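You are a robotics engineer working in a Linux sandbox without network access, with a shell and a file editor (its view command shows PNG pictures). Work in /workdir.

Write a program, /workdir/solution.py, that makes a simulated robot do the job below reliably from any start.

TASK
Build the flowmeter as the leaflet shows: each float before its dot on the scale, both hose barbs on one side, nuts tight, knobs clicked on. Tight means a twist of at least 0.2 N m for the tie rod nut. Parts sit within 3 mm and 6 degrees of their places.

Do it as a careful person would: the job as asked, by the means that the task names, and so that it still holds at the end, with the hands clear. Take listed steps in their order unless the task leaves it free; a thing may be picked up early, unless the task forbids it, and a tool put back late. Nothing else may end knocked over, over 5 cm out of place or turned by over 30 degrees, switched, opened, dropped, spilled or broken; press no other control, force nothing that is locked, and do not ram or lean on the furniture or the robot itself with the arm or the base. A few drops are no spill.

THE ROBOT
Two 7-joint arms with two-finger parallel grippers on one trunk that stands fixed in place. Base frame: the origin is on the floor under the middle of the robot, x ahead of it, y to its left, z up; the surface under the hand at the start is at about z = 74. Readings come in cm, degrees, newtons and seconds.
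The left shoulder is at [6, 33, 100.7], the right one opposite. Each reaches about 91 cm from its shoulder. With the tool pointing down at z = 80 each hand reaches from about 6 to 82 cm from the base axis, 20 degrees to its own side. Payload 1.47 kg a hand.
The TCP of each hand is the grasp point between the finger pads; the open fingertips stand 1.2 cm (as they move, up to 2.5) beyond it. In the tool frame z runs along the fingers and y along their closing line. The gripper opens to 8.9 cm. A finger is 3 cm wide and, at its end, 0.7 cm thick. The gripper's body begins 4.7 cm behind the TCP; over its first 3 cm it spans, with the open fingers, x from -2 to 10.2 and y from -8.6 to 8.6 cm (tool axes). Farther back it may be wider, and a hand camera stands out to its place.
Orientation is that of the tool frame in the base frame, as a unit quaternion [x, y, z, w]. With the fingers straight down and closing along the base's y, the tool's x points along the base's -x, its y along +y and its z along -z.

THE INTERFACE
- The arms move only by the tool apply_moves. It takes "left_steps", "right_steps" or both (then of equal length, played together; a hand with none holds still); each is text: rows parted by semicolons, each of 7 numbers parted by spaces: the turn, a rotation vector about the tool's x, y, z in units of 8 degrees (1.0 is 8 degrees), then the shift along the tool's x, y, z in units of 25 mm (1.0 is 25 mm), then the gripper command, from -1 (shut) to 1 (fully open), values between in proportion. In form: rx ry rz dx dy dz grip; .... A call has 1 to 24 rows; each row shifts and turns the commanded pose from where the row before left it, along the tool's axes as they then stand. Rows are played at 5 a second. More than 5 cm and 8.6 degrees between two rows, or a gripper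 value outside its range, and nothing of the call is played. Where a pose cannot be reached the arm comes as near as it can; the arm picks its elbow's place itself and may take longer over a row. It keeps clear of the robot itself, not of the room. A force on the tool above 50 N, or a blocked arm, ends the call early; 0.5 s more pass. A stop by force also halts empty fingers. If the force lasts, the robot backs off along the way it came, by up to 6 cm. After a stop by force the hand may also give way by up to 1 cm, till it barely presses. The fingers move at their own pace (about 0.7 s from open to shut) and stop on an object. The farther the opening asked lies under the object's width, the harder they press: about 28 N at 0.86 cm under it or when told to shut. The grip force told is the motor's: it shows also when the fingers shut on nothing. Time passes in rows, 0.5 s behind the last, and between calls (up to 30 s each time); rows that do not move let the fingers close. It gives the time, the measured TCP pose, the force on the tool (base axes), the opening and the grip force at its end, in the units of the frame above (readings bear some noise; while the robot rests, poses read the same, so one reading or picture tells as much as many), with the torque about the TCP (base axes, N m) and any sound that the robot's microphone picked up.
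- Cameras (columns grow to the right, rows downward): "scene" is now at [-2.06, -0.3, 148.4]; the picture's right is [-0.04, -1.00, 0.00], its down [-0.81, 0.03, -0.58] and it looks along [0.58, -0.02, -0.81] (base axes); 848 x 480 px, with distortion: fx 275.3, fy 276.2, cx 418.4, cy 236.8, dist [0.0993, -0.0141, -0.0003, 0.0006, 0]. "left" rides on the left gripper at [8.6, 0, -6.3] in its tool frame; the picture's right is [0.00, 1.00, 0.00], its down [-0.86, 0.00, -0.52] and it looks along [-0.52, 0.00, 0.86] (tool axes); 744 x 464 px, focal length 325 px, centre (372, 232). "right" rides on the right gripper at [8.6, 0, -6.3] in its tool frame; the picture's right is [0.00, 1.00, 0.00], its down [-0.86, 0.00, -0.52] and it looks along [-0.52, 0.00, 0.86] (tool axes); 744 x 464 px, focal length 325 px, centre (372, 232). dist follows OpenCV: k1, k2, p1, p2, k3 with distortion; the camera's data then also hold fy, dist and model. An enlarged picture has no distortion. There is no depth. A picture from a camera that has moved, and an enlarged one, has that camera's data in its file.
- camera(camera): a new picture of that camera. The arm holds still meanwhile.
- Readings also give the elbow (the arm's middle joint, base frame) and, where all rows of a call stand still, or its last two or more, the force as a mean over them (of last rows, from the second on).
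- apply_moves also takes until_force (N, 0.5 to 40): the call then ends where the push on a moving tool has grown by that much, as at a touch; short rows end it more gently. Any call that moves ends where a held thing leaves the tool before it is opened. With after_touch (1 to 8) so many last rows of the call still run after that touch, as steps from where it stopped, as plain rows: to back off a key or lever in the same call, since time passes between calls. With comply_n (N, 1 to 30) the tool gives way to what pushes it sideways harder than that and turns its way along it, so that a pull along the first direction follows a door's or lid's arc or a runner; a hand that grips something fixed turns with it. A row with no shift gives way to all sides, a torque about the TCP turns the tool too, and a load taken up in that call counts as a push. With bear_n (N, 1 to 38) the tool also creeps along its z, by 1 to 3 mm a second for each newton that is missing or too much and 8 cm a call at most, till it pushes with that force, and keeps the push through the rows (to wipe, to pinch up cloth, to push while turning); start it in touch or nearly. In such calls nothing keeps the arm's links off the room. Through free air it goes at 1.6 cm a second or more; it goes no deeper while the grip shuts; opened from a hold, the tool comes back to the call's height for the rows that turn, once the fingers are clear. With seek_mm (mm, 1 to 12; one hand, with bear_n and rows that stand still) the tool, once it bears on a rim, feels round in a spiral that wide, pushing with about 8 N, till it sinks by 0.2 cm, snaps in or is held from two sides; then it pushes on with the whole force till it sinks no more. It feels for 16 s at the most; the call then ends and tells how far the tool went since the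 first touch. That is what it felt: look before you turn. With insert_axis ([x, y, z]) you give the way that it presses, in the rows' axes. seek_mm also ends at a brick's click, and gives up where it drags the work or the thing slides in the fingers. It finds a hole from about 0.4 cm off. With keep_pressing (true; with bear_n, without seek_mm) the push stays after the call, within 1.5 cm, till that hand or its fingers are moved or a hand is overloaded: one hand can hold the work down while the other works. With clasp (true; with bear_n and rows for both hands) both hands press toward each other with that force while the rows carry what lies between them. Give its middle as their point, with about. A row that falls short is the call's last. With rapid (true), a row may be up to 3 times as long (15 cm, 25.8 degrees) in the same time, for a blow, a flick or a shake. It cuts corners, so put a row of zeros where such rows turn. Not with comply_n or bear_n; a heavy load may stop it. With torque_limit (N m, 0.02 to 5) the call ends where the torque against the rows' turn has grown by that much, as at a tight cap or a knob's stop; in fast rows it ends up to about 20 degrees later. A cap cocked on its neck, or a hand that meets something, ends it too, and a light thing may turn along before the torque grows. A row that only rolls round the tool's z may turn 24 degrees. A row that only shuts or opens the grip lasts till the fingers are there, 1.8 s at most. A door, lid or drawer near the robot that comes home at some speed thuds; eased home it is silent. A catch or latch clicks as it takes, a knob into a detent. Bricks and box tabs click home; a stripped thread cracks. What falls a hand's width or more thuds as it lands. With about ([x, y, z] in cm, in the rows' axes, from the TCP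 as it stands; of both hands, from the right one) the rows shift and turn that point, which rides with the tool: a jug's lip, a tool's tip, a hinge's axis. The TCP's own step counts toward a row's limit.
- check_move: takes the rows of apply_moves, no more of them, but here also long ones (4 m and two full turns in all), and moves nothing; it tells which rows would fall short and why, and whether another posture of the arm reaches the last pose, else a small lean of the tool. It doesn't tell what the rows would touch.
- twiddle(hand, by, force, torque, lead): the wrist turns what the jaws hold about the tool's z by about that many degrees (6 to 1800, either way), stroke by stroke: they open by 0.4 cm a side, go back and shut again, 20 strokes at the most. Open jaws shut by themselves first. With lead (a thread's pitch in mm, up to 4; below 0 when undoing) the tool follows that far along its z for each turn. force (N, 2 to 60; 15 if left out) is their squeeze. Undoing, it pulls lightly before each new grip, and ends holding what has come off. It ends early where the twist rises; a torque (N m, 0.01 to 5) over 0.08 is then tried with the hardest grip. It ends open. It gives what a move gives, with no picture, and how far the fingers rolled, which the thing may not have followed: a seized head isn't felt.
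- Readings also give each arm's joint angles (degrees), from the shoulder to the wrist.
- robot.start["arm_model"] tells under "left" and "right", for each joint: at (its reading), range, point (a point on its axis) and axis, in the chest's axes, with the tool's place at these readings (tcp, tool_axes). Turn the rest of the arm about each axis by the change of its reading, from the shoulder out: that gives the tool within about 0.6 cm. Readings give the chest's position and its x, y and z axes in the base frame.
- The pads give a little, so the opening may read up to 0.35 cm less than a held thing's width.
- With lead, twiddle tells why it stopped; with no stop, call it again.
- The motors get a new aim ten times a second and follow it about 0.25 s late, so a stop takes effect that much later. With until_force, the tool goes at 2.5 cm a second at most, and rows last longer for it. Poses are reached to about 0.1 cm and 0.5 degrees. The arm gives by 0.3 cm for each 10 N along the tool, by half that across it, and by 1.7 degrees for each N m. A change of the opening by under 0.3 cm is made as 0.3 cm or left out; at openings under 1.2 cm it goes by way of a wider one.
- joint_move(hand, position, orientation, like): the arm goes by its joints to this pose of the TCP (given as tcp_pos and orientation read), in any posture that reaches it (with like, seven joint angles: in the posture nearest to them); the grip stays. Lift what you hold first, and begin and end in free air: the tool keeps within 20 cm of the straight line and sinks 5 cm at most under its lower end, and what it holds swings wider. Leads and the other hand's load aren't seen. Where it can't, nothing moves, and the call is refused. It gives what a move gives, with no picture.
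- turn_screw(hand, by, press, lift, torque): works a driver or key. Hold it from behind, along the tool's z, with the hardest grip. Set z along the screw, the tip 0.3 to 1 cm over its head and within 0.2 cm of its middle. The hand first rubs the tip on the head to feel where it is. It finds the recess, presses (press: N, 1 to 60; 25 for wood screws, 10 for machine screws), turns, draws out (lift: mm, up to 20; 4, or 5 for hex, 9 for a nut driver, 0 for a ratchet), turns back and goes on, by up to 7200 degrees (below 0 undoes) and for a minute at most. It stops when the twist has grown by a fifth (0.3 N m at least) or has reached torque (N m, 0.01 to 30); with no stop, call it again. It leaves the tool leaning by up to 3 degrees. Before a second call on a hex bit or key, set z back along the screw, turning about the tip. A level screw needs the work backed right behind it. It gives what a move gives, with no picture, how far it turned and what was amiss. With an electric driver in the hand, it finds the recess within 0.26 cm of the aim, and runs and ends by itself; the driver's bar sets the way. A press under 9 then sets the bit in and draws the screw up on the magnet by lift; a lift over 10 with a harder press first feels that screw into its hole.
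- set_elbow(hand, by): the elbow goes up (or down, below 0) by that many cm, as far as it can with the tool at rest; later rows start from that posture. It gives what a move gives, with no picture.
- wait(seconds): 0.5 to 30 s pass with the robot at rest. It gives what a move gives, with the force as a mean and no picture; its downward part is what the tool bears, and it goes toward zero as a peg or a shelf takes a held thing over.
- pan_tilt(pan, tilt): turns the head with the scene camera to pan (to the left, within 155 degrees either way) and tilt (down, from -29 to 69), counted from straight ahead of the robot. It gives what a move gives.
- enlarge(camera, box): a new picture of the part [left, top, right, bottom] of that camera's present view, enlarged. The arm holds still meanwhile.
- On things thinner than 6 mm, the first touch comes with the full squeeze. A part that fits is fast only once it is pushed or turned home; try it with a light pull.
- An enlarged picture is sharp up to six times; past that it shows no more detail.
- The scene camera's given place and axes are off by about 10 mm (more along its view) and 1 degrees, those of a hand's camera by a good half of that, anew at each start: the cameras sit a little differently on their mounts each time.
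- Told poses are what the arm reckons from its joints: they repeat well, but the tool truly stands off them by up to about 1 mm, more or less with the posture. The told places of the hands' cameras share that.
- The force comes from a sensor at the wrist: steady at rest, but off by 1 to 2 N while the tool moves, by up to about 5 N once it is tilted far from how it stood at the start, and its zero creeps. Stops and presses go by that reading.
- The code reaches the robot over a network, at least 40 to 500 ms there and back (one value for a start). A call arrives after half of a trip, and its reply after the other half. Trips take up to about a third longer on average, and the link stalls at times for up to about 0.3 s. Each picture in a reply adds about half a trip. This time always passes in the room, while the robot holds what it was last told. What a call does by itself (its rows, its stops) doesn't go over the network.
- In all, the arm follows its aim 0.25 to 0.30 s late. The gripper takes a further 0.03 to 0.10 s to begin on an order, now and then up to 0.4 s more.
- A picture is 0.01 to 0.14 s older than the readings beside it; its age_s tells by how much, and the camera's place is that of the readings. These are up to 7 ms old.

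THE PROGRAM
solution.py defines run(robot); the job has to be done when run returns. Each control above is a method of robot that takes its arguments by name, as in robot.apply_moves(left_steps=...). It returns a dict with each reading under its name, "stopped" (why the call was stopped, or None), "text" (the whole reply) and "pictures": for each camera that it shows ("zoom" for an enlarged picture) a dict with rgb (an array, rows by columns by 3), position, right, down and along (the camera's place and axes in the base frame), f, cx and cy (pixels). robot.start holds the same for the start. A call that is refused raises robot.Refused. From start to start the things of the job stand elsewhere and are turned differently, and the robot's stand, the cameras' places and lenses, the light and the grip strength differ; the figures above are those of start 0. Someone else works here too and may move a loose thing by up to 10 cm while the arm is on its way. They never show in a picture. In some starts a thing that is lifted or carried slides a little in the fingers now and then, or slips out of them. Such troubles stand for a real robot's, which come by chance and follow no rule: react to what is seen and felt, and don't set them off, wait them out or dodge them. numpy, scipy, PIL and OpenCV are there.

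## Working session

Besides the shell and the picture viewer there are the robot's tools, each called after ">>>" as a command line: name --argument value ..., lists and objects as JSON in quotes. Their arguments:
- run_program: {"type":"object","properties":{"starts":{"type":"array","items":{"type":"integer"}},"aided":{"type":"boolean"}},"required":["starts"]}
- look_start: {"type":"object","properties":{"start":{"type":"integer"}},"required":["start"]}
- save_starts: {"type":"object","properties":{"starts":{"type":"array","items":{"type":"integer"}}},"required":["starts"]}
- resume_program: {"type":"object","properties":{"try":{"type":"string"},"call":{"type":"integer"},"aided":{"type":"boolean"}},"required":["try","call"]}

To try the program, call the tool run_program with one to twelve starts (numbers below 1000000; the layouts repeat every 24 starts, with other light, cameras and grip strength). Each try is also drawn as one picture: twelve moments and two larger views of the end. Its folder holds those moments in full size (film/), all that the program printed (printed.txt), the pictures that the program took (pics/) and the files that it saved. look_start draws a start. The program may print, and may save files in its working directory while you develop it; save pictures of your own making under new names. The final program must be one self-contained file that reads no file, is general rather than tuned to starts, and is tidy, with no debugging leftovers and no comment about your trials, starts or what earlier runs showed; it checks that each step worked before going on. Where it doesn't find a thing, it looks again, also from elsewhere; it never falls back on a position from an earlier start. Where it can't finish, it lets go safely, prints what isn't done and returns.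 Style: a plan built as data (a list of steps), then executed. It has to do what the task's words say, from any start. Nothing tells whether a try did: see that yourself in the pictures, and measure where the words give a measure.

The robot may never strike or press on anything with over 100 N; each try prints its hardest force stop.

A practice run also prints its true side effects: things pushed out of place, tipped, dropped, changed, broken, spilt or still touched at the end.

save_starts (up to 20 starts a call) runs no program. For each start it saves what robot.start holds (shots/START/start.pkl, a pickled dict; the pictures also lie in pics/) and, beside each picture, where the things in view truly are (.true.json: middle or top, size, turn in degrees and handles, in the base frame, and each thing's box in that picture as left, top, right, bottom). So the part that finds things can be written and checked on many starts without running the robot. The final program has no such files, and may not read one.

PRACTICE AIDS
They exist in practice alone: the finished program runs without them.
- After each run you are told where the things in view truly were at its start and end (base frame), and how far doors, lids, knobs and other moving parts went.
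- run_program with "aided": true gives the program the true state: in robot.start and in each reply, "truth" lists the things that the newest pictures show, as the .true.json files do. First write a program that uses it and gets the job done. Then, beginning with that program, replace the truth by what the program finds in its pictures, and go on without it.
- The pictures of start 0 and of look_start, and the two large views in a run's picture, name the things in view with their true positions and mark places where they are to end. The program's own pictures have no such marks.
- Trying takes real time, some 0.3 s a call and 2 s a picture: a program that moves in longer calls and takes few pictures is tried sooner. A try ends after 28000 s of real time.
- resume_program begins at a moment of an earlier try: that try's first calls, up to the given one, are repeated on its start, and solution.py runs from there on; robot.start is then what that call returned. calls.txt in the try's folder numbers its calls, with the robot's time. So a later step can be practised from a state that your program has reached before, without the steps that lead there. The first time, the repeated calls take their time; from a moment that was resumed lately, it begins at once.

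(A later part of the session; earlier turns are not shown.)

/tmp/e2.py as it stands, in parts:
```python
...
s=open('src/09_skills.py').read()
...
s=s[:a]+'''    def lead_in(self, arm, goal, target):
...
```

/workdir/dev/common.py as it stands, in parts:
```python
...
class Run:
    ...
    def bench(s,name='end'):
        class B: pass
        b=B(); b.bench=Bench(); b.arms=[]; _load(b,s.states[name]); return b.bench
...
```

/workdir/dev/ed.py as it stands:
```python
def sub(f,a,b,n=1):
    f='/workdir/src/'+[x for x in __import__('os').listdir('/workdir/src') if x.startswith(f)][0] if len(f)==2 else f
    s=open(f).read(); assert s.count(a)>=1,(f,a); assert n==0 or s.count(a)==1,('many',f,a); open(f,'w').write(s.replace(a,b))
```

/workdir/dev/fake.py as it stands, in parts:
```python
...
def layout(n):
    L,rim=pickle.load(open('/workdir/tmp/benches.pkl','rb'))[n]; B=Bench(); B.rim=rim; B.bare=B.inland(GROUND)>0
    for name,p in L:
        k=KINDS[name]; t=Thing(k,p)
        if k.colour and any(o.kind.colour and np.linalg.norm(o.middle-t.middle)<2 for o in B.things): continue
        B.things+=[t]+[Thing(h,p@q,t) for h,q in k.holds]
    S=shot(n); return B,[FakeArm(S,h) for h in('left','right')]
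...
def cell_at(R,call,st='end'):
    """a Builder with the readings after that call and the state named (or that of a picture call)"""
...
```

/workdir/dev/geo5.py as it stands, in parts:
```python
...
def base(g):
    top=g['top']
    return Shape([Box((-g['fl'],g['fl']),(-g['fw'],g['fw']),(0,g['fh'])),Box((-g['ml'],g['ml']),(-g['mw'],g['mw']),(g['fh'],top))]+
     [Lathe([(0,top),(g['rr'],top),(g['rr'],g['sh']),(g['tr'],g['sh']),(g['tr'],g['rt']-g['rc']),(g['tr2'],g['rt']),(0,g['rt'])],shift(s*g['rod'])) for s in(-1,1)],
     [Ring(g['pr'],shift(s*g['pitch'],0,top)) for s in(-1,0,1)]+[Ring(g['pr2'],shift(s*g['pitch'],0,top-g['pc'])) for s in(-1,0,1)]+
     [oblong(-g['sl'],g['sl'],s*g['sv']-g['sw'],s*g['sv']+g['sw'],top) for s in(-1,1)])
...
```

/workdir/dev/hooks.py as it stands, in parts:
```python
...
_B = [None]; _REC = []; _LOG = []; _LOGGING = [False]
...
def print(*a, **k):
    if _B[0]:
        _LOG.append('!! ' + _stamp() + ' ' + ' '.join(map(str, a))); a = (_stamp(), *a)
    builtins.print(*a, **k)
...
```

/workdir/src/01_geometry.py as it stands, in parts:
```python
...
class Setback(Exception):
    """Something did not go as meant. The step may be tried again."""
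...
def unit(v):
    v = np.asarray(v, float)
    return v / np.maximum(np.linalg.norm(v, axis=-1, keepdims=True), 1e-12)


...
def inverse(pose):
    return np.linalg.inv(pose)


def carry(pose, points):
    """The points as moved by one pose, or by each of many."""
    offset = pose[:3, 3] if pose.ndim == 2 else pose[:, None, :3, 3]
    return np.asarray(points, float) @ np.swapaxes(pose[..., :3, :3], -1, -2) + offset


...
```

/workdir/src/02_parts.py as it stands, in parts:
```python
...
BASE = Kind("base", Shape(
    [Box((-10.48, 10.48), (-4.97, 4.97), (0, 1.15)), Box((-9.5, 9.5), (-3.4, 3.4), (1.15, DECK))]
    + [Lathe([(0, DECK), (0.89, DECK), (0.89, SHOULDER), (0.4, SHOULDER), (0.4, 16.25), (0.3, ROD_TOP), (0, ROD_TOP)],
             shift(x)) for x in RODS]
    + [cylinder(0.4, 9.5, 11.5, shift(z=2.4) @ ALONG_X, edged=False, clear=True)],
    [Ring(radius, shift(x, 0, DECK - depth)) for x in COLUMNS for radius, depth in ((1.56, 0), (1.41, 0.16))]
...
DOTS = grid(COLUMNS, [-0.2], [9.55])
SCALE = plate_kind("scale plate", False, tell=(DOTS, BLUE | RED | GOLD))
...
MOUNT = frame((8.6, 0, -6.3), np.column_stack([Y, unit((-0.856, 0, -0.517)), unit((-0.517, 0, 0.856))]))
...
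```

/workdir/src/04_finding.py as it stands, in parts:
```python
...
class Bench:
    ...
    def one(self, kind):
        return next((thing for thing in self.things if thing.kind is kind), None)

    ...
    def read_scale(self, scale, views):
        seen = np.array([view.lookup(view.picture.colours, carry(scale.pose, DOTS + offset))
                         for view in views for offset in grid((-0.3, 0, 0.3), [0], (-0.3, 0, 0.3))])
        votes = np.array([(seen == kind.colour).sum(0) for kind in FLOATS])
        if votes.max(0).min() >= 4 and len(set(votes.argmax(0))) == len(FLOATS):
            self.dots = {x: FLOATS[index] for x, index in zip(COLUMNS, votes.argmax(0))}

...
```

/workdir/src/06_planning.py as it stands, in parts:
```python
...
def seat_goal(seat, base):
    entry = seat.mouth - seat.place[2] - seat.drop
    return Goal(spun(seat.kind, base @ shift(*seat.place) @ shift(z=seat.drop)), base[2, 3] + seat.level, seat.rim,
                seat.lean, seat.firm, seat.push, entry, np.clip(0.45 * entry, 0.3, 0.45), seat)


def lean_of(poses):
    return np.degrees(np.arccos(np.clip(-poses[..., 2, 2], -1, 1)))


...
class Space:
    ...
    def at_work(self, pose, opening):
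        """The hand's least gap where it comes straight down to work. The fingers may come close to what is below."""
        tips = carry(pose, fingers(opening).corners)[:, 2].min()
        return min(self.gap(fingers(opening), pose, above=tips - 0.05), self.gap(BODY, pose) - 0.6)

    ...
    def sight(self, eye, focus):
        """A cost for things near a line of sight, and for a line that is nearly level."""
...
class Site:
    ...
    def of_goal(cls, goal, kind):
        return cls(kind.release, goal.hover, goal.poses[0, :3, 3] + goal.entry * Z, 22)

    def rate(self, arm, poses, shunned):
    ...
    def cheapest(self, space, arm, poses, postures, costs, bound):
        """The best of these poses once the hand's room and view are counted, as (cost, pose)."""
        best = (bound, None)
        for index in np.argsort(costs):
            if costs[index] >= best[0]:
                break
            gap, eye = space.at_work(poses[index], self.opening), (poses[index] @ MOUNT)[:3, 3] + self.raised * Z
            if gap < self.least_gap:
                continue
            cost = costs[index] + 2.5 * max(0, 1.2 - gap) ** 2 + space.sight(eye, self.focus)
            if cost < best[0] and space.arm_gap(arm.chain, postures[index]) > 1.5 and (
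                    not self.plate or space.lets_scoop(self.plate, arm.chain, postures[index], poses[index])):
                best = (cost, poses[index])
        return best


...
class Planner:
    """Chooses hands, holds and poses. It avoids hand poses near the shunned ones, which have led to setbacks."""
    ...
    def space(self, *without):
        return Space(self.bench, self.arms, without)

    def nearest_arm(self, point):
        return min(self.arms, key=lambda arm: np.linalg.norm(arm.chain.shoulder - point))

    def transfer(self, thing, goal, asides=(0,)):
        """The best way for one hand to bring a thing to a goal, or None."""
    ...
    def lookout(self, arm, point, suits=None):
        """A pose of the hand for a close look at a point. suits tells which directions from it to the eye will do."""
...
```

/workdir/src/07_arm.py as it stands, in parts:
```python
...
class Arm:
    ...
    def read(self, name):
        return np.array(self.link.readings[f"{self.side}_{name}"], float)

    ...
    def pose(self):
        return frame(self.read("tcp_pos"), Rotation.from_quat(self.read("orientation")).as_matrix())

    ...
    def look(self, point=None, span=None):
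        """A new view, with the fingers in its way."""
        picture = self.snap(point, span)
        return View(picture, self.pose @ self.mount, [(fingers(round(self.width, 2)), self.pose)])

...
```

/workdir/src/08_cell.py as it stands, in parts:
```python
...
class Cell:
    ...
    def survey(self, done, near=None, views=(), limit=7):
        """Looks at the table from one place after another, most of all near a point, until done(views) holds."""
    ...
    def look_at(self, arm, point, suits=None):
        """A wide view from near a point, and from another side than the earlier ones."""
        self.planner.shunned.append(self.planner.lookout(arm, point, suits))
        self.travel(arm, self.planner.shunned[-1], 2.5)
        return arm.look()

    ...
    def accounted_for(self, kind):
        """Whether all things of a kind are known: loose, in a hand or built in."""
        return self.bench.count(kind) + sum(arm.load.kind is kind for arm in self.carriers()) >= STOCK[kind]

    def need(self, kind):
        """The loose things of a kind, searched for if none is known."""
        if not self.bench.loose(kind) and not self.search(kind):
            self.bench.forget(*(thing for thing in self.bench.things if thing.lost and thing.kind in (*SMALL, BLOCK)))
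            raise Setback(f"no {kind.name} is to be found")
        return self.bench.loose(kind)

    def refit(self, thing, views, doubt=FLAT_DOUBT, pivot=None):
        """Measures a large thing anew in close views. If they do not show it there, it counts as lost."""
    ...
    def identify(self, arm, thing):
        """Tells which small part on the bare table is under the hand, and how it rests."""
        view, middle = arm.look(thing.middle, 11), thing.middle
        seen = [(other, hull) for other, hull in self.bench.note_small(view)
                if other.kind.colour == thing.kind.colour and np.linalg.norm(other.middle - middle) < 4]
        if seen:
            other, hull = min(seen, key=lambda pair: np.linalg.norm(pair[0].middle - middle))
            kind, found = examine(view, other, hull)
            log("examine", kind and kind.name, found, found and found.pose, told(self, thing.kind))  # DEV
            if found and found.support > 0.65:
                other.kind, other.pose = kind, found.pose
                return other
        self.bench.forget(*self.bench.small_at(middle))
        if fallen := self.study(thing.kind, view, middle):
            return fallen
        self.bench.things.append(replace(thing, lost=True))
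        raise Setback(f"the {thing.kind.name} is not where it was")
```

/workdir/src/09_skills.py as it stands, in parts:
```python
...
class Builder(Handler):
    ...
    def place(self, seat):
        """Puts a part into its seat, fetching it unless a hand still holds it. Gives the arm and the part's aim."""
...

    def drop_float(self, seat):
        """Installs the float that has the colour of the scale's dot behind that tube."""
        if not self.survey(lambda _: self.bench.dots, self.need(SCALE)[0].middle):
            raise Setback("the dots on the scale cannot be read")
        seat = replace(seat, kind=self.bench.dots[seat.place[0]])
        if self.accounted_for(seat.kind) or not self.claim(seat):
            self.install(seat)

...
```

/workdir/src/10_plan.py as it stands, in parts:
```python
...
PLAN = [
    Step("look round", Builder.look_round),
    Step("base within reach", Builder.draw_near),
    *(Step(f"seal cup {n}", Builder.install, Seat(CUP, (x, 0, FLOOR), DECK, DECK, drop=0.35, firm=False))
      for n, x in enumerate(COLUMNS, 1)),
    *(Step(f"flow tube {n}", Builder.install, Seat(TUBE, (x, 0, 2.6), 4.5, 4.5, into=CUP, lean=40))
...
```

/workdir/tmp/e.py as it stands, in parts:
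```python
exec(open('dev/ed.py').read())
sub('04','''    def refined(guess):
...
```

```bash
cd /workdir && cat src/07_arm.py; cat dev/common.py
```

```text
# ---------------------------------------------------------------- the arms

class Link:
    """The robot's controls, its latest readings and the sounds that it has heard."""

    def __init__(self, robot):
        self.robot, self.readings, self.sounds = robot, dict(robot.start), ""

    def call(self, control, **arguments):
        try:
            reply = getattr(self.robot, control)(**arguments)
        except self.robot.Refused as refusal:
            raise Setback(f"{control} was refused: {refusal}") from refusal
        self.readings.update(reply)
        self.sounds += str(reply.get("heard", ""))
        return reply

    @property
    def time(self):
        return self.readings["time_s"]

    def clicked(self):
        return "snap" in self.sounds or "click" in self.sounds


class Arm:
    """One arm with its gripper and camera."""

    def __init__(self, link, side):
        self.link, self.side = link, side
        start = link.readings
        self.chain = Chain(start["arm_model"][side],
                           frame(start["chest position"], np.transpose(start["chest axes"])))
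        self.mount, self.table, self.lens = MOUNT, None, None
        self.aim, self.opening = self.pose, FULL_OPENING  # what it was last told
        self.load = None       # the thing in the fingers, posed in the tool frame
        self.tries = 0         # how often the load has been taken to a seat
        self.in_doubt = False  # whether the load may hang far from how it is thought to
        self.perch = None      # the height from which the hand went down to work
        self.parked = False

    def read(self, name):
        return np.array(self.link.readings[f"{self.side}_{name}"], float)

    @property
    def pose(self):
        return frame(self.read("tcp_pos"), Rotation.from_quat(self.read("orientation")).as_matrix())

    @property
    def posture(self):
        return self.read("joint angles")

    @property
    def width(self):
        return float(self.read("width"))

    def holds(self, kind):
        """Whether the fingers have stopped on a thing of that kind's width."""
        return kind.width - min(0.35, kind.width / 2) < self.width < kind.width + 0.25

    def play(self, targets, **options):
        """Moves by one row to each target. Tells why it was stopped, if it was."""
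        for first in range(0, len(targets), 24):
            rows = []
            for target in targets[first:first + 24]:
                change, self.aim = inverse(self.aim) @ target, target
                row = *rotation_vector(change) / 8, *change[:3, 3] / 2.5, 2 * self.opening / FULL_OPENING - 1
                rows.append(" ".join(f"{number:.6f}" for number in row))
            try:
                stopped = self.link.call("apply_moves", **{f"{self.side}_steps": ";".join(rows)}, **options)["stopped"]
            except Setback:
                self.aim = self.pose
                raise
            if stopped:
                self.aim = self.pose
                return stopped
        return None

    def rows_along(self, poses, step):
        """Evenly spaced targets from the present aim through the poses."""
        poses = [self.aim, *poses]
        marks = np.cumsum([0] + [max(np.divide(apart(a, b), (step, 8))) + 1e-9 for a, b in zip(poses, poses[1:])])
        places = np.interp(spaced(0, marks[-1], 1)[1:], marks, np.arange(len(poses)))
        return [between(poses[k], poses[k + 1], place - k)
                for place, k in zip(places, np.minimum(places.astype(int), len(poses) - 2))]

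    def follow(self, *legs, step=4.5):
        """Moves through free air along legs of poses, with a short halt at each corner."""
        start, targets = self.aim, []
        for leg in legs:
            if len(leg) > 1 or max(np.divide(apart(self.aim, leg[0]), (0.05, 0.3))) > 1:
                targets += [self.aim] * bool(targets) + self.rows_along(leg, step)
                self.aim = targets[-1]
        self.aim = start
        stopped = self.play(targets)
        goal, self.aim = self.aim, self.pose
        if not stopped and 0.7 < apart(goal, self.pose)[0] < 4 and np.linalg.norm(self.read("force")) < 8:
            stopped, self.aim = self.feel(goal, 6, 0.3), self.pose
        distance, angle = apart(goal, self.pose)
        if stopped or distance > 0.7 or angle > 3:
            raise Setback(f"the {self.side} hand did not arrive: {stopped or 'it fell short'}")

    def rise(self, height):
        self.follow([shift(z=height) @ self.aim], step=0.6)

    def back_off(self):
        """Lifts the hand straight up to where it came down from."""
        perch, self.perch = self.perch, None
        if perch and perch > self.aim[2, 3]:
            self.rise(perch - self.aim[2, 3])

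    def edge_up(self):
        """Feels its way up a little, unless it is high already. Tells whether it has risen."""
        height = self.pose[2, 3]
        if height < OVER_ALL:
            self.feel(shift(z=4) @ self.aim, 6, 0.5)
            self.aim = self.pose
        return self.pose[2, 3] > height + 2

    def settle(self, goal, point):
        """Goes to a pose, and trims what is left of the error at a point that rides with the tool."""
        self.follow([goal], step=1.5)
        for _ in range(3):
            error = carry(goal, point) - carry(self.pose, point)
            if np.linalg.norm(error[:2]) < 0.055:
                break
            self.play([shift(*error[:2]) @ self.aim])

    def feel(self, goal, force, step):
        """Moves until the push on the tool has grown by that force. Tells whether it did."""
        return bool(self.play(self.rows_along([goal], step), until_force=force))

    def grip(self, opening):
        self.opening = opening
        self.play([self.aim])

    def raise_elbow(self):
        """Brings the elbow back up if it has wandered to a side."""
        if abs(self.posture[2]) > 30:
            self.link.call("set_elbow", hand=self.side, by=25)
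            self.aim = self.pose

    def camera_at(self, pose):
        return Camera(pose @ self.mount, *self.lens)

    def snap(self, point=None, span=None):
        """A picture: the whole of the camera's view, or enlarged to show span cm around a point."""
        if point is None:
            picture = Picture(self.link.call("camera", camera=self.side)["pictures"][self.side], self.table)
            self.table, self.lens = picture.table, (picture.f, picture.centre, picture.size)
            return picture
        camera = self.camera_at(self.pose)
        half = camera.size * np.clip(span * camera.scale(point) / camera.size[1], 1 / 6, 1) / 2
        middle = np.clip(camera.project(point), half, camera.size - half)
        box = [int(round(edge)) for edge in (*(middle - half), *(middle + half))]
        return Picture(self.link.call("enlarge", camera=self.side, box=box)["pictures"]["zoom"], self.table)

    def look(self, point=None, span=None):
        """A new view, with the fingers in its way."""
        picture = self.snap(point, span)
        return View(picture, self.pose @ self.mount, [(fingers(round(self.width, 2)), self.pose)])

    def held(self):
        """The load as a list of (shape, pose) pairs."""
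        return [(self.load.kind.shape, self.pose @ self.load.pose)] if self.load else []

    def calibrate(self):
        """Finds how the camera sits on the hand from the look of the fingers. Gives a wide view, taken first."""
        wide, pose, width = self.snap(), self.pose, self.width
        self.mount, _ = calibrate([(wide, width)])
        for opening in (3.5, 2.5, 4.5):
            self.grip(opening)
            close = self.snap(carry(self.pose, 1.2 * Z), 5.5)
            self.mount, support = calibrate([(wide, width), (close, self.width)])
            if support > 0.6:
                return View(wide, pose @ self.mount, [(fingers(width), pose)])
        self.mount = MOUNT
        raise Setback(f"the {self.side} camera does not show the fingers clearly")
import sys,pickle,glob,json,time,os
sys.path.insert(0,'/workdir')
from mont import mont
for f in sorted(glob.glob('/workdir/src/[0-9]*.py')):
    exec(compile(open(f).read(),f,'exec'))
exec(compile(open('/workdir/dev/hooks.py').read(),'/workdir/dev/hooks.py','exec')); RESUME=FIRST=LAST=None; SKIP=[]
np.set_printoptions(precision=3,suppress=True,linewidth=160)
def draw(view,items,col=(255,0,255),im=None):
    im=view.picture.rgb.copy() if im is None else im
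    for shape,pose in items:
        _,px,n=view.outline(shape,pose,spacing=4)
        for u in px: cv2.circle(im,(int(round(u[0]*16)),int(round(u[1]*16))),10,col,-1,cv2.LINE_AA,4)
    return im
PAL=np.zeros((256,3),np.uint8)
for c,v in ((TAN,(190,160,120)),(GREY,(120,120,130)),(DARK,(30,30,30)),(WHITE,(255,255,255)),(GREEN,(0,200,0)),(BLUE,(0,60,255)),(RED,(255,0,0)),(GOLD,(255,220,0))): PAL[c]=v
PAL[0]=(120,0,120)
def toolpose(st,h): return frame(st[h+'_tcp_pos'],Rotation.from_quat(st[h+'_orientation']).as_matrix())
def shot(n): return pickle.load(open(f'/workdir/shots/{n}/start.pkl','rb'))
def truth(n):
    t=json.load(open(f'/workdir/shots/{n}/pics/000_scene.true.json')); return t['things'] if isinstance(t,dict) else t
def geofit(items,G,x,sp,fixed=(),reaches=(8,6,4,3,3,2.5,2,2),gs=.15):
    """items(x) -> [(view, shapefn, pose)]"""
    keys=[k for k in G if k not in fixed]; nx=len(x); x=np.array(x,float)
    from scipy.spatial import cKDTree
    for reach in reaches:
        M=[]
        for v,sf,p in items(x):
            s=sf(G);eye=carry(inverse(p),v.eye); step=max(5/v.scale(carry(p,s.middle)),s.radius/100)
            pts,px,n=v.outline(s,p); off,cl=v.nearest_edges(px,n,reach)
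            idx=cKDTree(s.edges(eye,step)[0]).query(pts)[1]
            M.append((eye,step,idx,n,(px*n).sum(1)+off,cl,pts))
        def res(x,g=None):
            return np.concatenate([(v.project(carry(p,pts if g is None else sf(g).edges(e,st)[0][idx]))*n).sum(1)-fo for (v,sf,p),(e,st,idx,n,fo,cl,pts) in zip(items(x),M)])
        r=res(x); J=np.column_stack([(res(x+1e-4*e)-r)/1e-4 for e in np.eye(nx)]+[(res(x,{**G,k:G[k]+1e-7})-r)/1e-7 for k in keys]); cl=np.concatenate([m[5] for m in M]); d=np.zeros(J.shape[1])
        P=np.r_[np.array(sp,float)**-2,np.ones(len(keys))/gs**2]
        for _ in range(8):
            W=J.T*cl/(1+((r+J@d)/(.3*reach))**2)**2/4; d=-np.linalg.solve(W@J+np.diag(P),W@r+P*np.r_[x,np.zeros(len(keys))])
        x=x+d[:nx]; G={**G,**{k:G[k]+e for k,e in zip(keys,d[nx:])}}
    print({k:round(float(v),3) for k,v in G.items()},'med',np.median(abs(r)))
    return G,x
class Run:
    def __init__(s,pre):
        s.dir=sorted(glob.glob('/workdir/runs/'+pre+'*/rec.pkl'))[0][:-8]; s.r=pickle.load(open(s.dir+'/rec.pkl','rb')); s.calls=s.r['calls']; s.states=s.r['states']
        files=[f for f in sorted(glob.glob(s.dir+'/pics/*.png'),key=lambda f:int(os.path.basename(f).split('_')[0])) if not os.path.basename(f).startswith('000_')]
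        s.files={}; pcs=[i for i,c in enumerate(s.calls,1) if c['control'] in('camera','enlarge')]
        if len(files)==len(pcs): s.files=dict(zip(pcs,files))
        else:
            sums={int(cv2.imread(f).astype(np.int64).sum()):f for f in files}
            s.files={i:sums.get(list(s.calls[i-1]['reply']['pictures'].values())[0]['sum']) for i in pcs}
    def last(s,i,key):
        for c in s.calls[:i][::-1]:
            if key in c['reply']: return c['reply'][key]
        return s.r['start'][key]
    def data(s,i):
        c=s.calls[i-1]; p=dict(list(c['reply']['pictures'].values())[0]); p['rgb']=cv2.imread(s.files[i])[...,::-1]
        if int(p['rgb'].astype(np.int64).sum())!=p['sum']: print('picture differs',i,s.files[i])
        return p
    def tool(s,i,side): return frame(s.last(i,side+'_tcp_pos'),Rotation.from_quat(s.last(i,side+'_orientation')).as_matrix())
    def view(s,i):
        side=s.calls[i-1]['kw']['camera']; a=s.states['end']['arms'][side=='right']; tool=s.tool(i,side)
        v=View(Picture(s.data(i),a['table']),tool@a['mount'],[(fingers(round(s.last(i,side+'_width'),2)),tool)]); v.tool=tool; return v
    def bench(s,name='end'):
        class B: pass
        b=B(); b.bench=Bench(); b.arms=[]; _load(b,s.states[name]); return b.bench
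def save(name,ims,cols=2,w=744): mont([np.ascontiguousarray(i) for i in ims],f'/workdir/tmp/{name}.png',cols,w)
def state(R,i):
    class B: pass
    b=B(); b.bench=Bench(); b.arms=[]; s=R.calls[i-1]['state']; _load(b,s); b.loads=[l and Thing(_KINDS[l[0]],l[1]) for l in s['loads']]; return b
def over(R,i,j=None,crop=None):
    """picture of call i with the state known at picture call j"""
    v=R.view(i); b=state(R,j or i); side=R.calls[i-1]['kw']['camera']; im=draw(v,placed(b.bench.things),(0,255,255)); l=b.loads[side=='right']
    if l: im=draw(v,[(l.kind.shape,v.tool@l.pose)],(255,0,255),im)
    return im
import re
class Still:
    def __init__(s,R,c,b):
        s.side=R.calls[c-1]['kw']['camera']; s.pose=R.tool(c,s.side); s.width=R.last(c,s.side+'_width'); s.load=b.loads[s.side=='right']
def holds(pre,kind=''):
    for d in sorted(glob.glob('/workdir/runs/'+pre+'*')):
        R=Run(os.path.basename(d)); seen=set()
        for m in re.finditer(r'\[(\d+) \d+s\] hold (.*?) sup',open(d+'/log.txt').read()):
            c=int(m[1])
            if c not in seen and re.search(kind,m[2]): seen.add(c); yield R,c
```

```bash
cd /workdir && cp -r src old/src_034b && cat > /tmp/e1.py <<'EOF'
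exec(open('dev/ed.py').read())
sub('09','''    def drop_float(self, seat):
        """Installs the float that has the colour of the scale's dot behind that tube."""
        if not self.survey(lambda _: self.bench.dots, self.need(SCALE)[0].middle):
            raise Setback("the dots on the scale cannot be read")
        seat = replace(seat, kind=self.bench.dots[seat.place[0]])
''','''    def read_dots(self):
        """Reads the scale's dots from close in front of it, or else from farther off."""
        scale = self.need(SCALE)[0]
        dot, face = carry(scale.pose, DOTS[1]), -scale.pose[:3, 1]
        arm = self.planner.nearest_arm(dot)
        with suppress(Setback):
            wide = self.look_at(arm, dot + 3 * Z, lambda ways: ways @ face > 0.4)
            self.refit(scale.on or scale, [wide])
            self.bench.read_scale(scale, [wide, arm.look(dot, 12)])
        if not self.survey(lambda _: self.bench.dots, dot, limit=3):
            raise Setback("the dots on the scale cannot be read")

    def drop_float(self, seat):
        """Installs the float that has the colour of the scale's dot behind that tube."""
        if not self.bench.dots:
            self.read_dots()
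        seat = replace(seat, kind=self.bench.dots[seat.place[0]])
''')
sub('06','''        return cls(kind.release, goal.hover, goal.poses[0, :3, 3] + goal.entry * Z, 22)
''','''        least_gap = 0.05 if kind.round or not goal.seat else -0.2
        return cls(kind.release, goal.hover, goal.poses[0, :3, 3] + goal.entry * Z, 22, least_gap)
''')
sub('06','''            cost = costs[index] + 2.5 * max(0, 1.2 - gap) ** 2 + space.sight(eye, self.focus)
''','''            cost = costs[index] + 2.5 * max(0, 1.2 - gap) ** 2 + 6 * (gap < 0.05) + space.sight(eye, self.focus)
''')
sub('08','''        self.bench.things.append(replace(thing, lost=True))
''','''        if not self.accounted_for(thing.kind):
            self.bench.things.append(replace(thing, lost=True))
''')
EOF
python /tmp/e1.py; cat runs/034_start141/printed.txt; grep -n "examine\|study\|tow\|plan" runs/034_start141/log.txt | head -50
cat > dev/t36.py <<'EOF'
exec(open('/workdir/dev/fake.py').read())
R=Run('034_start141'); b=cell_at(R,402); _B[0]=b; _LOGGING[0]=True
P=b.planner; th=b.bench.one(SCALE); base=b.bench.one(BASE); seat=[s.seat for s in PLAN if s.name=='scale plate'][0]; goal=seat_goal(seat,base.pose)
t=P.transfer(th,goal); print(t and (t.cost,t.arm.side,lean_of(t.pick),lean_of(t.place),t.hold[:3,3], P.space(th).at_work(t.place,1.0)))
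R=Run('034_start132'); b=cell_at(R,204); P=b.planner; scale=b.bench.one(SCALE)
for n in range(24):
    B,arms=layout(n); P=Planner(B,arms); scale=B.one(SCALE)
    dot, face = carry(scale.pose, DOTS[1]), -scale.pose[:3, 1]
    arm=P.nearest_arm(dot); arm.opening=2.5
    try:
        p=P.lookout(arm,dot+3*Z,lambda w:w@face>0.4); eye=(p@MOUNT); d=carry(inverse(eye),carry(scale.pose,DOTS)); print(n,arm.side,round(lean_of(p)),unit(eye[:3,3]-dot)@face,np.round(d[:,:2]/d[:,2:]*325).tolist(),np.round(d[:,2]))
    except Setback as e: print(n,e)
EOF
python dev/t36.py
```

```text
[77 215s] base within reach: the seal cup is not where it was
[82 229s] base within reach: the seal cup is not where it was
[86 240s] base within reach: the seal cup is not where it was
[90 250s] base within reach: the seal cup is not where it was
[401 950s] scale plate: there was no way to take the scale plate as it lay
[402 956s] scale plate: there was no way to take the scale plate as it lay
[402 956s] scale plate: there was no way to take the scale plate as it lay
[402 956s] scale plate: there was no way to take the scale plate as it lay
[402 956s] scale plate: there was no way to take the scale plate as it lay
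[402 956s] scale plate: there was no way to take the scale plate as it lay
[402 956s] scale plate: there was no way to take the scale plate as it lay
[402 956s] scale plate: there was no way to take the scale plate as it lay
[402 956s] scale plate: there was no way to take the scale plate as it lay
[402 956s] scale plate: there was no way to take the scale plate as it lay
[402 956s] scale plate: there was no way to take the scale plate as it lay
[402 956s] scale plate: there was no way to take the scale plate as it lay
[404 983s] Not done: scale plate, valve block, nut 1, nut 2, knob 1, knob 2, knob 3, stand back
[404 983s] END cpu 244
18:   [42 142s] plan left valve block cost 0.7 lean 0/0 pick [60.01  4.1  76.81] hdg 23/0 hold [0.   0.   2.78] to [65.24 41.25 76.78]
24:   [58 179s] examine seal cup sup 0.94/293 [ 57.6  -20.97  74.02] rot [0. 0. 0.] 
25:   [58 179s] plan right seal cup cost 0.6 lean 0/0 pick [ 57.6  -20.97  76.74] hdg -15/-45 hold [0.   0.   2.72] to [ 60.25 -57.    76.72]
39:   [92 258s] examine seal cup sup 0.95/289 [53.16 -8.31 74.  ] rot [0. 0. 0.] 
40:   [92 258s] plan right seal cup cost 0.6 lean 0/0 pick [53.16 -8.31 76.72] hdg 60/-0 hold [0.   0.   2.72] to [ 56.5  -51.75  76.72]
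46:   [108 292s] examine float stop sup 0.80/147 [ 57.14 -13.11  74.04] rot [0. 0. 0.] 
47:   [108 292s] plan right float stop cost 1.7 lean 8/8 pick [ 56.97 -13.29  77.14] hdg -135/-150 hold [0.16 0.   3.1 ] to [ 56.28 -44.37  77.1 ]
53:   [121 314s] tow -8.0 75.0 18.0 left 29.999999999999993
57:   [133 351s] tow -8.0 45.0 4.0 left 29.826838473590257
61:   [142 369s] tow 8.0 -105.0 20.0 right 29.690240422460846
66:   [162 422s] examine seal cup sup 0.96/277 [ 68.18 -44.72  74.06] rot [0. 0. 0.] 
67:   [162 422s] plan right seal cup cost 5.4 lean 23/22 pick [ 68.45 -44.56  78.24] hdg -150/-99 hold [1.89 0.   3.74] to [60.56 -5.55 80.63]
76:   [178 458s] examine seal cup sup 0.99/308 [ 60.26 -57.02  74.  ] rot [0. 0. 0.] 
77:   [178 458s] plan right seal cup cost 2.2 lean 7/8 pick [ 60.21 -57.07  77.95] hdg -135/-53 hold [-0.59  0.    3.91] to [61.02 -9.67 80.58]
86:   [193 494s] examine seal cup sup 0.98/317 [ 56.49 -51.78  74.01] rot [0. 0. 0.] 
87:   [193 494s] plan right seal cup cost 5.7 lean 15/16 pick [ 56.87 -52.17  78.04] hdg -45/-53 hold [-1.57  0.    3.75] to [ 61.75 -13.78  80.69]
98:   [211 537s] plan left flow tube cost 3.2 lean 16/15 pick [73.82 28.52 85.99] hdg 0/37 hold [-2.37  0.   10.12] to [60.25 -5.89 86.99]
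110:   [227 575s] plan left flow tube cost 2.3 lean 16/15 pick [73.83 22.06 86.  ] hdg 0/-84 hold [-2.37  0.   10.12] to [61.04 -9.34 87.06]
122:   [245 614s] plan left flow tube cost 4.1 lean 23/23 pick [73.74 15.63 86.03] hdg -15/-83 hold [-3.52  0.    9.77] to [ 61.43 -12.98  87.15]
132:   [264 655s] examine blue float sup 0.93/102 [57.25 35.1  73.99] rot [0. 0. 0.] 
133:   [264 655s] plan left blue float cost 1.5 lean 7/8 pick [57.03 35.22 77.38] hdg -30/-53 hold [-0.2   0.    3.39] to [60.47 -5.68 89.92]
143:   [282 689s] examine red float sup 0.89/101 [76.43 36.51 73.98] rot [0. 0. 0.] 
144:   [282 689s] plan left red float cost 2.7 lean 7/8 pick [76.19 36.51 77.37] hdg -0/-38 hold [-0.2   0.    3.39] to [60.87 -9.54 89.96]
154:   [298 724s] examine gold float sup 0.88/101 [80.74 29.24 73.99] rot [0. 0. 0.] 
155:   [298 724s] plan left gold float cost 3.6 lean 30/30 pick [80.44 29.24 77.72] hdg -0/-39 hold [-1.61  0.    3.37] to [ 61.26 -13.27  90.29]
167:   [319 774s] examine float stop sup 0.86/140 [ 56.55 -44.28  74.04] rot [0. 0. 0.] 
168:   [319 774s] plan right float stop cost 1.4 lean 0/0 pick [ 56.55 -44.28  77.46] hdg -75/-53 hold [0.   0.   3.42] to [60.64 -5.88 89.86]
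178:   [336 810s] examine float stop sup 0.83/134 [54.62 18.06 74.04] rot [0. 0. 0.] 
179:   [336 810s] plan right float stop cost 3.1 lean 8/7 pick [54.38 17.99 77.49] hdg 15/97 hold [-0.2   0.    3.45] to [61.05 -9.83 89.89]
189:   [358 856s] examine float stop sup 0.86/134 [65.75 34.74 74.04] rot [0. 0. 0.] 
190:   [358 856s] plan left float stop cost 4.8 lean 15/15 pick [65.38 35.37 77.42] hdg -60/-53 hold [-0.17  0.    3.46] to [ 61.03 -12.7   89.9 ]
201:   [378 904s] plan right tube guard cost 4.1 lean 0/1 pick [ 73.75 -30.67  85.55] hdg 81/97 hold [ 1.9   0.   11.02] to [ 58.66 -11.83  87.39]
[0 956s] (np.float64(16.737988408429583), 'right', np.float64(15.564533675060318), np.float64(15.191829361709516), array([-0.635,  0.   , 11.257]), np.float64(-0.018130336280959503))
[0 956s] 0 right 0 0.35801078786867874 [[47.0, 41.0], [-0.0, -1.0], [-56.0, -50.0]] [18. 17. 15.]
[0 956s] 1 right 0 0.3448543712376117 [[46.0, 43.0], [0.0, -1.0], [-54.0, -52.0]] [18. 17. 15.]
[0 956s] 2 right 0 0.3769227091503228 [[59.0, -48.0], [0.0, -1.0], [-50.0, 39.0]] [15. 17. 18.]
[0 956s] 3 right 0 0.3519482566561739 [[54.0, -66.0], [-0.0, -30.0], [-48.0, 1.0]] [19. 20. 21.]
[0 956s] 4 right 15 0.6008755316710099 [[65.0, 0.0], [0.0, -24.0], [-76.0, -51.0]] [17. 16. 15.]
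[0 956s] 5 right 0 0.41159819032053563 [[64.0, -42.0], [0.0, -1.0], [-55.0, 35.0]] [16. 17. 18.]
[0 956s] 6 right 0 0.34743197907977513 [[47.0, 2.0], [0.0, -30.0], [-53.0, -67.0]] [21. 20. 19.]
[0 956s] 7 right 0 0.3829995804900442 [[60.0, -47.0], [0.0, -1.0], [-51.0, 39.0]] [15. 17. 18.]
[0 956s] 8 right 15 0.38345608492346495 [[39.0, 18.0], [0.0, -24.0], [-52.0, -79.0]] [18. 16. 14.]
[0 956s] 9 right 15 0.6058987324577347 [[66.0, -1.0], [0.0, -24.0], [-76.0, -50.0]] [17. 16. 15.]
[0 956s] 10 right 0 0.38299958049004423 [[51.0, 39.0], [0.0, -1.0], [-60.0, -47.0]] [18. 17. 15.]
[0 956s] 11 right 0 0.35148611259055385 [[46.0, 42.0], [0.0, -1.0], [-55.0, -51.0]] [18. 17. 15.]
[0 956s] 12 right 15 0.6486769274950622 [[73.0, -10.0], [-0.0, -24.0], [-79.0, -38.0]] [16. 16. 15.]
[0 956s] 13 right 0 0.36442640959268985 [[57.0, -50.0], [0.0, -1.0], [-48.0, 41.0]] [15. 17. 18.]
[0 956s] 14 right 30 0.7436961446991669 [[72.0, -27.0], [0.0, -45.0], [-86.0, -65.0]] [16. 15. 13.]
[0 956s] 15 right 0 0.36442640959268985 [[57.0, -50.0], [0.0, -1.0], [-48.0, 41.0]] [15. 17. 18.]
[0 956s] 16 right 0 0.394801511485762 [[53.0, 37.0], [0.0, -1.0], [-61.0, -45.0]] [18. 17. 15.]
[0 956s] 17 right 0 0.3563573273841967 [[55.0, -65.0], [-0.0, -30.0], [-49.0, 0.0]] [19. 20. 21.]
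[0 956s] 18 right 30 0.48271711196841005 [[43.0, -10.0], [0.0, -45.0], [-62.0, -94.0]] [17. 15. 12.]
[0 956s] 19 right 0 0.3563573273841967 [[49.0, 0.0], [0.0, -30.0], [-55.0, -65.0]] [21. 20. 19.]
[0 956s] 20 right 0 0.36442640959269024 [[48.0, 41.0], [0.0, -1.0], [-57.0, -50.0]] [18. 17. 15.]
[0 956s] 21 right 30 0.743696144699167 [[86.0, -65.0], [0.0, -45.0], [-72.0, -27.0]] [13. 15. 16.]
[0 956s] 22 right 15 0.5956692983765263 [[76.0, -52.0], [-0.0, -24.0], [-65.0, 1.0]] [15. 16. 17.]
[0 956s] 23 right 0 0.39480151148576226 [[53.0, 37.0], [0.0, -1.0], [-61.0, -45.0]] [18. 17. 15.]
```

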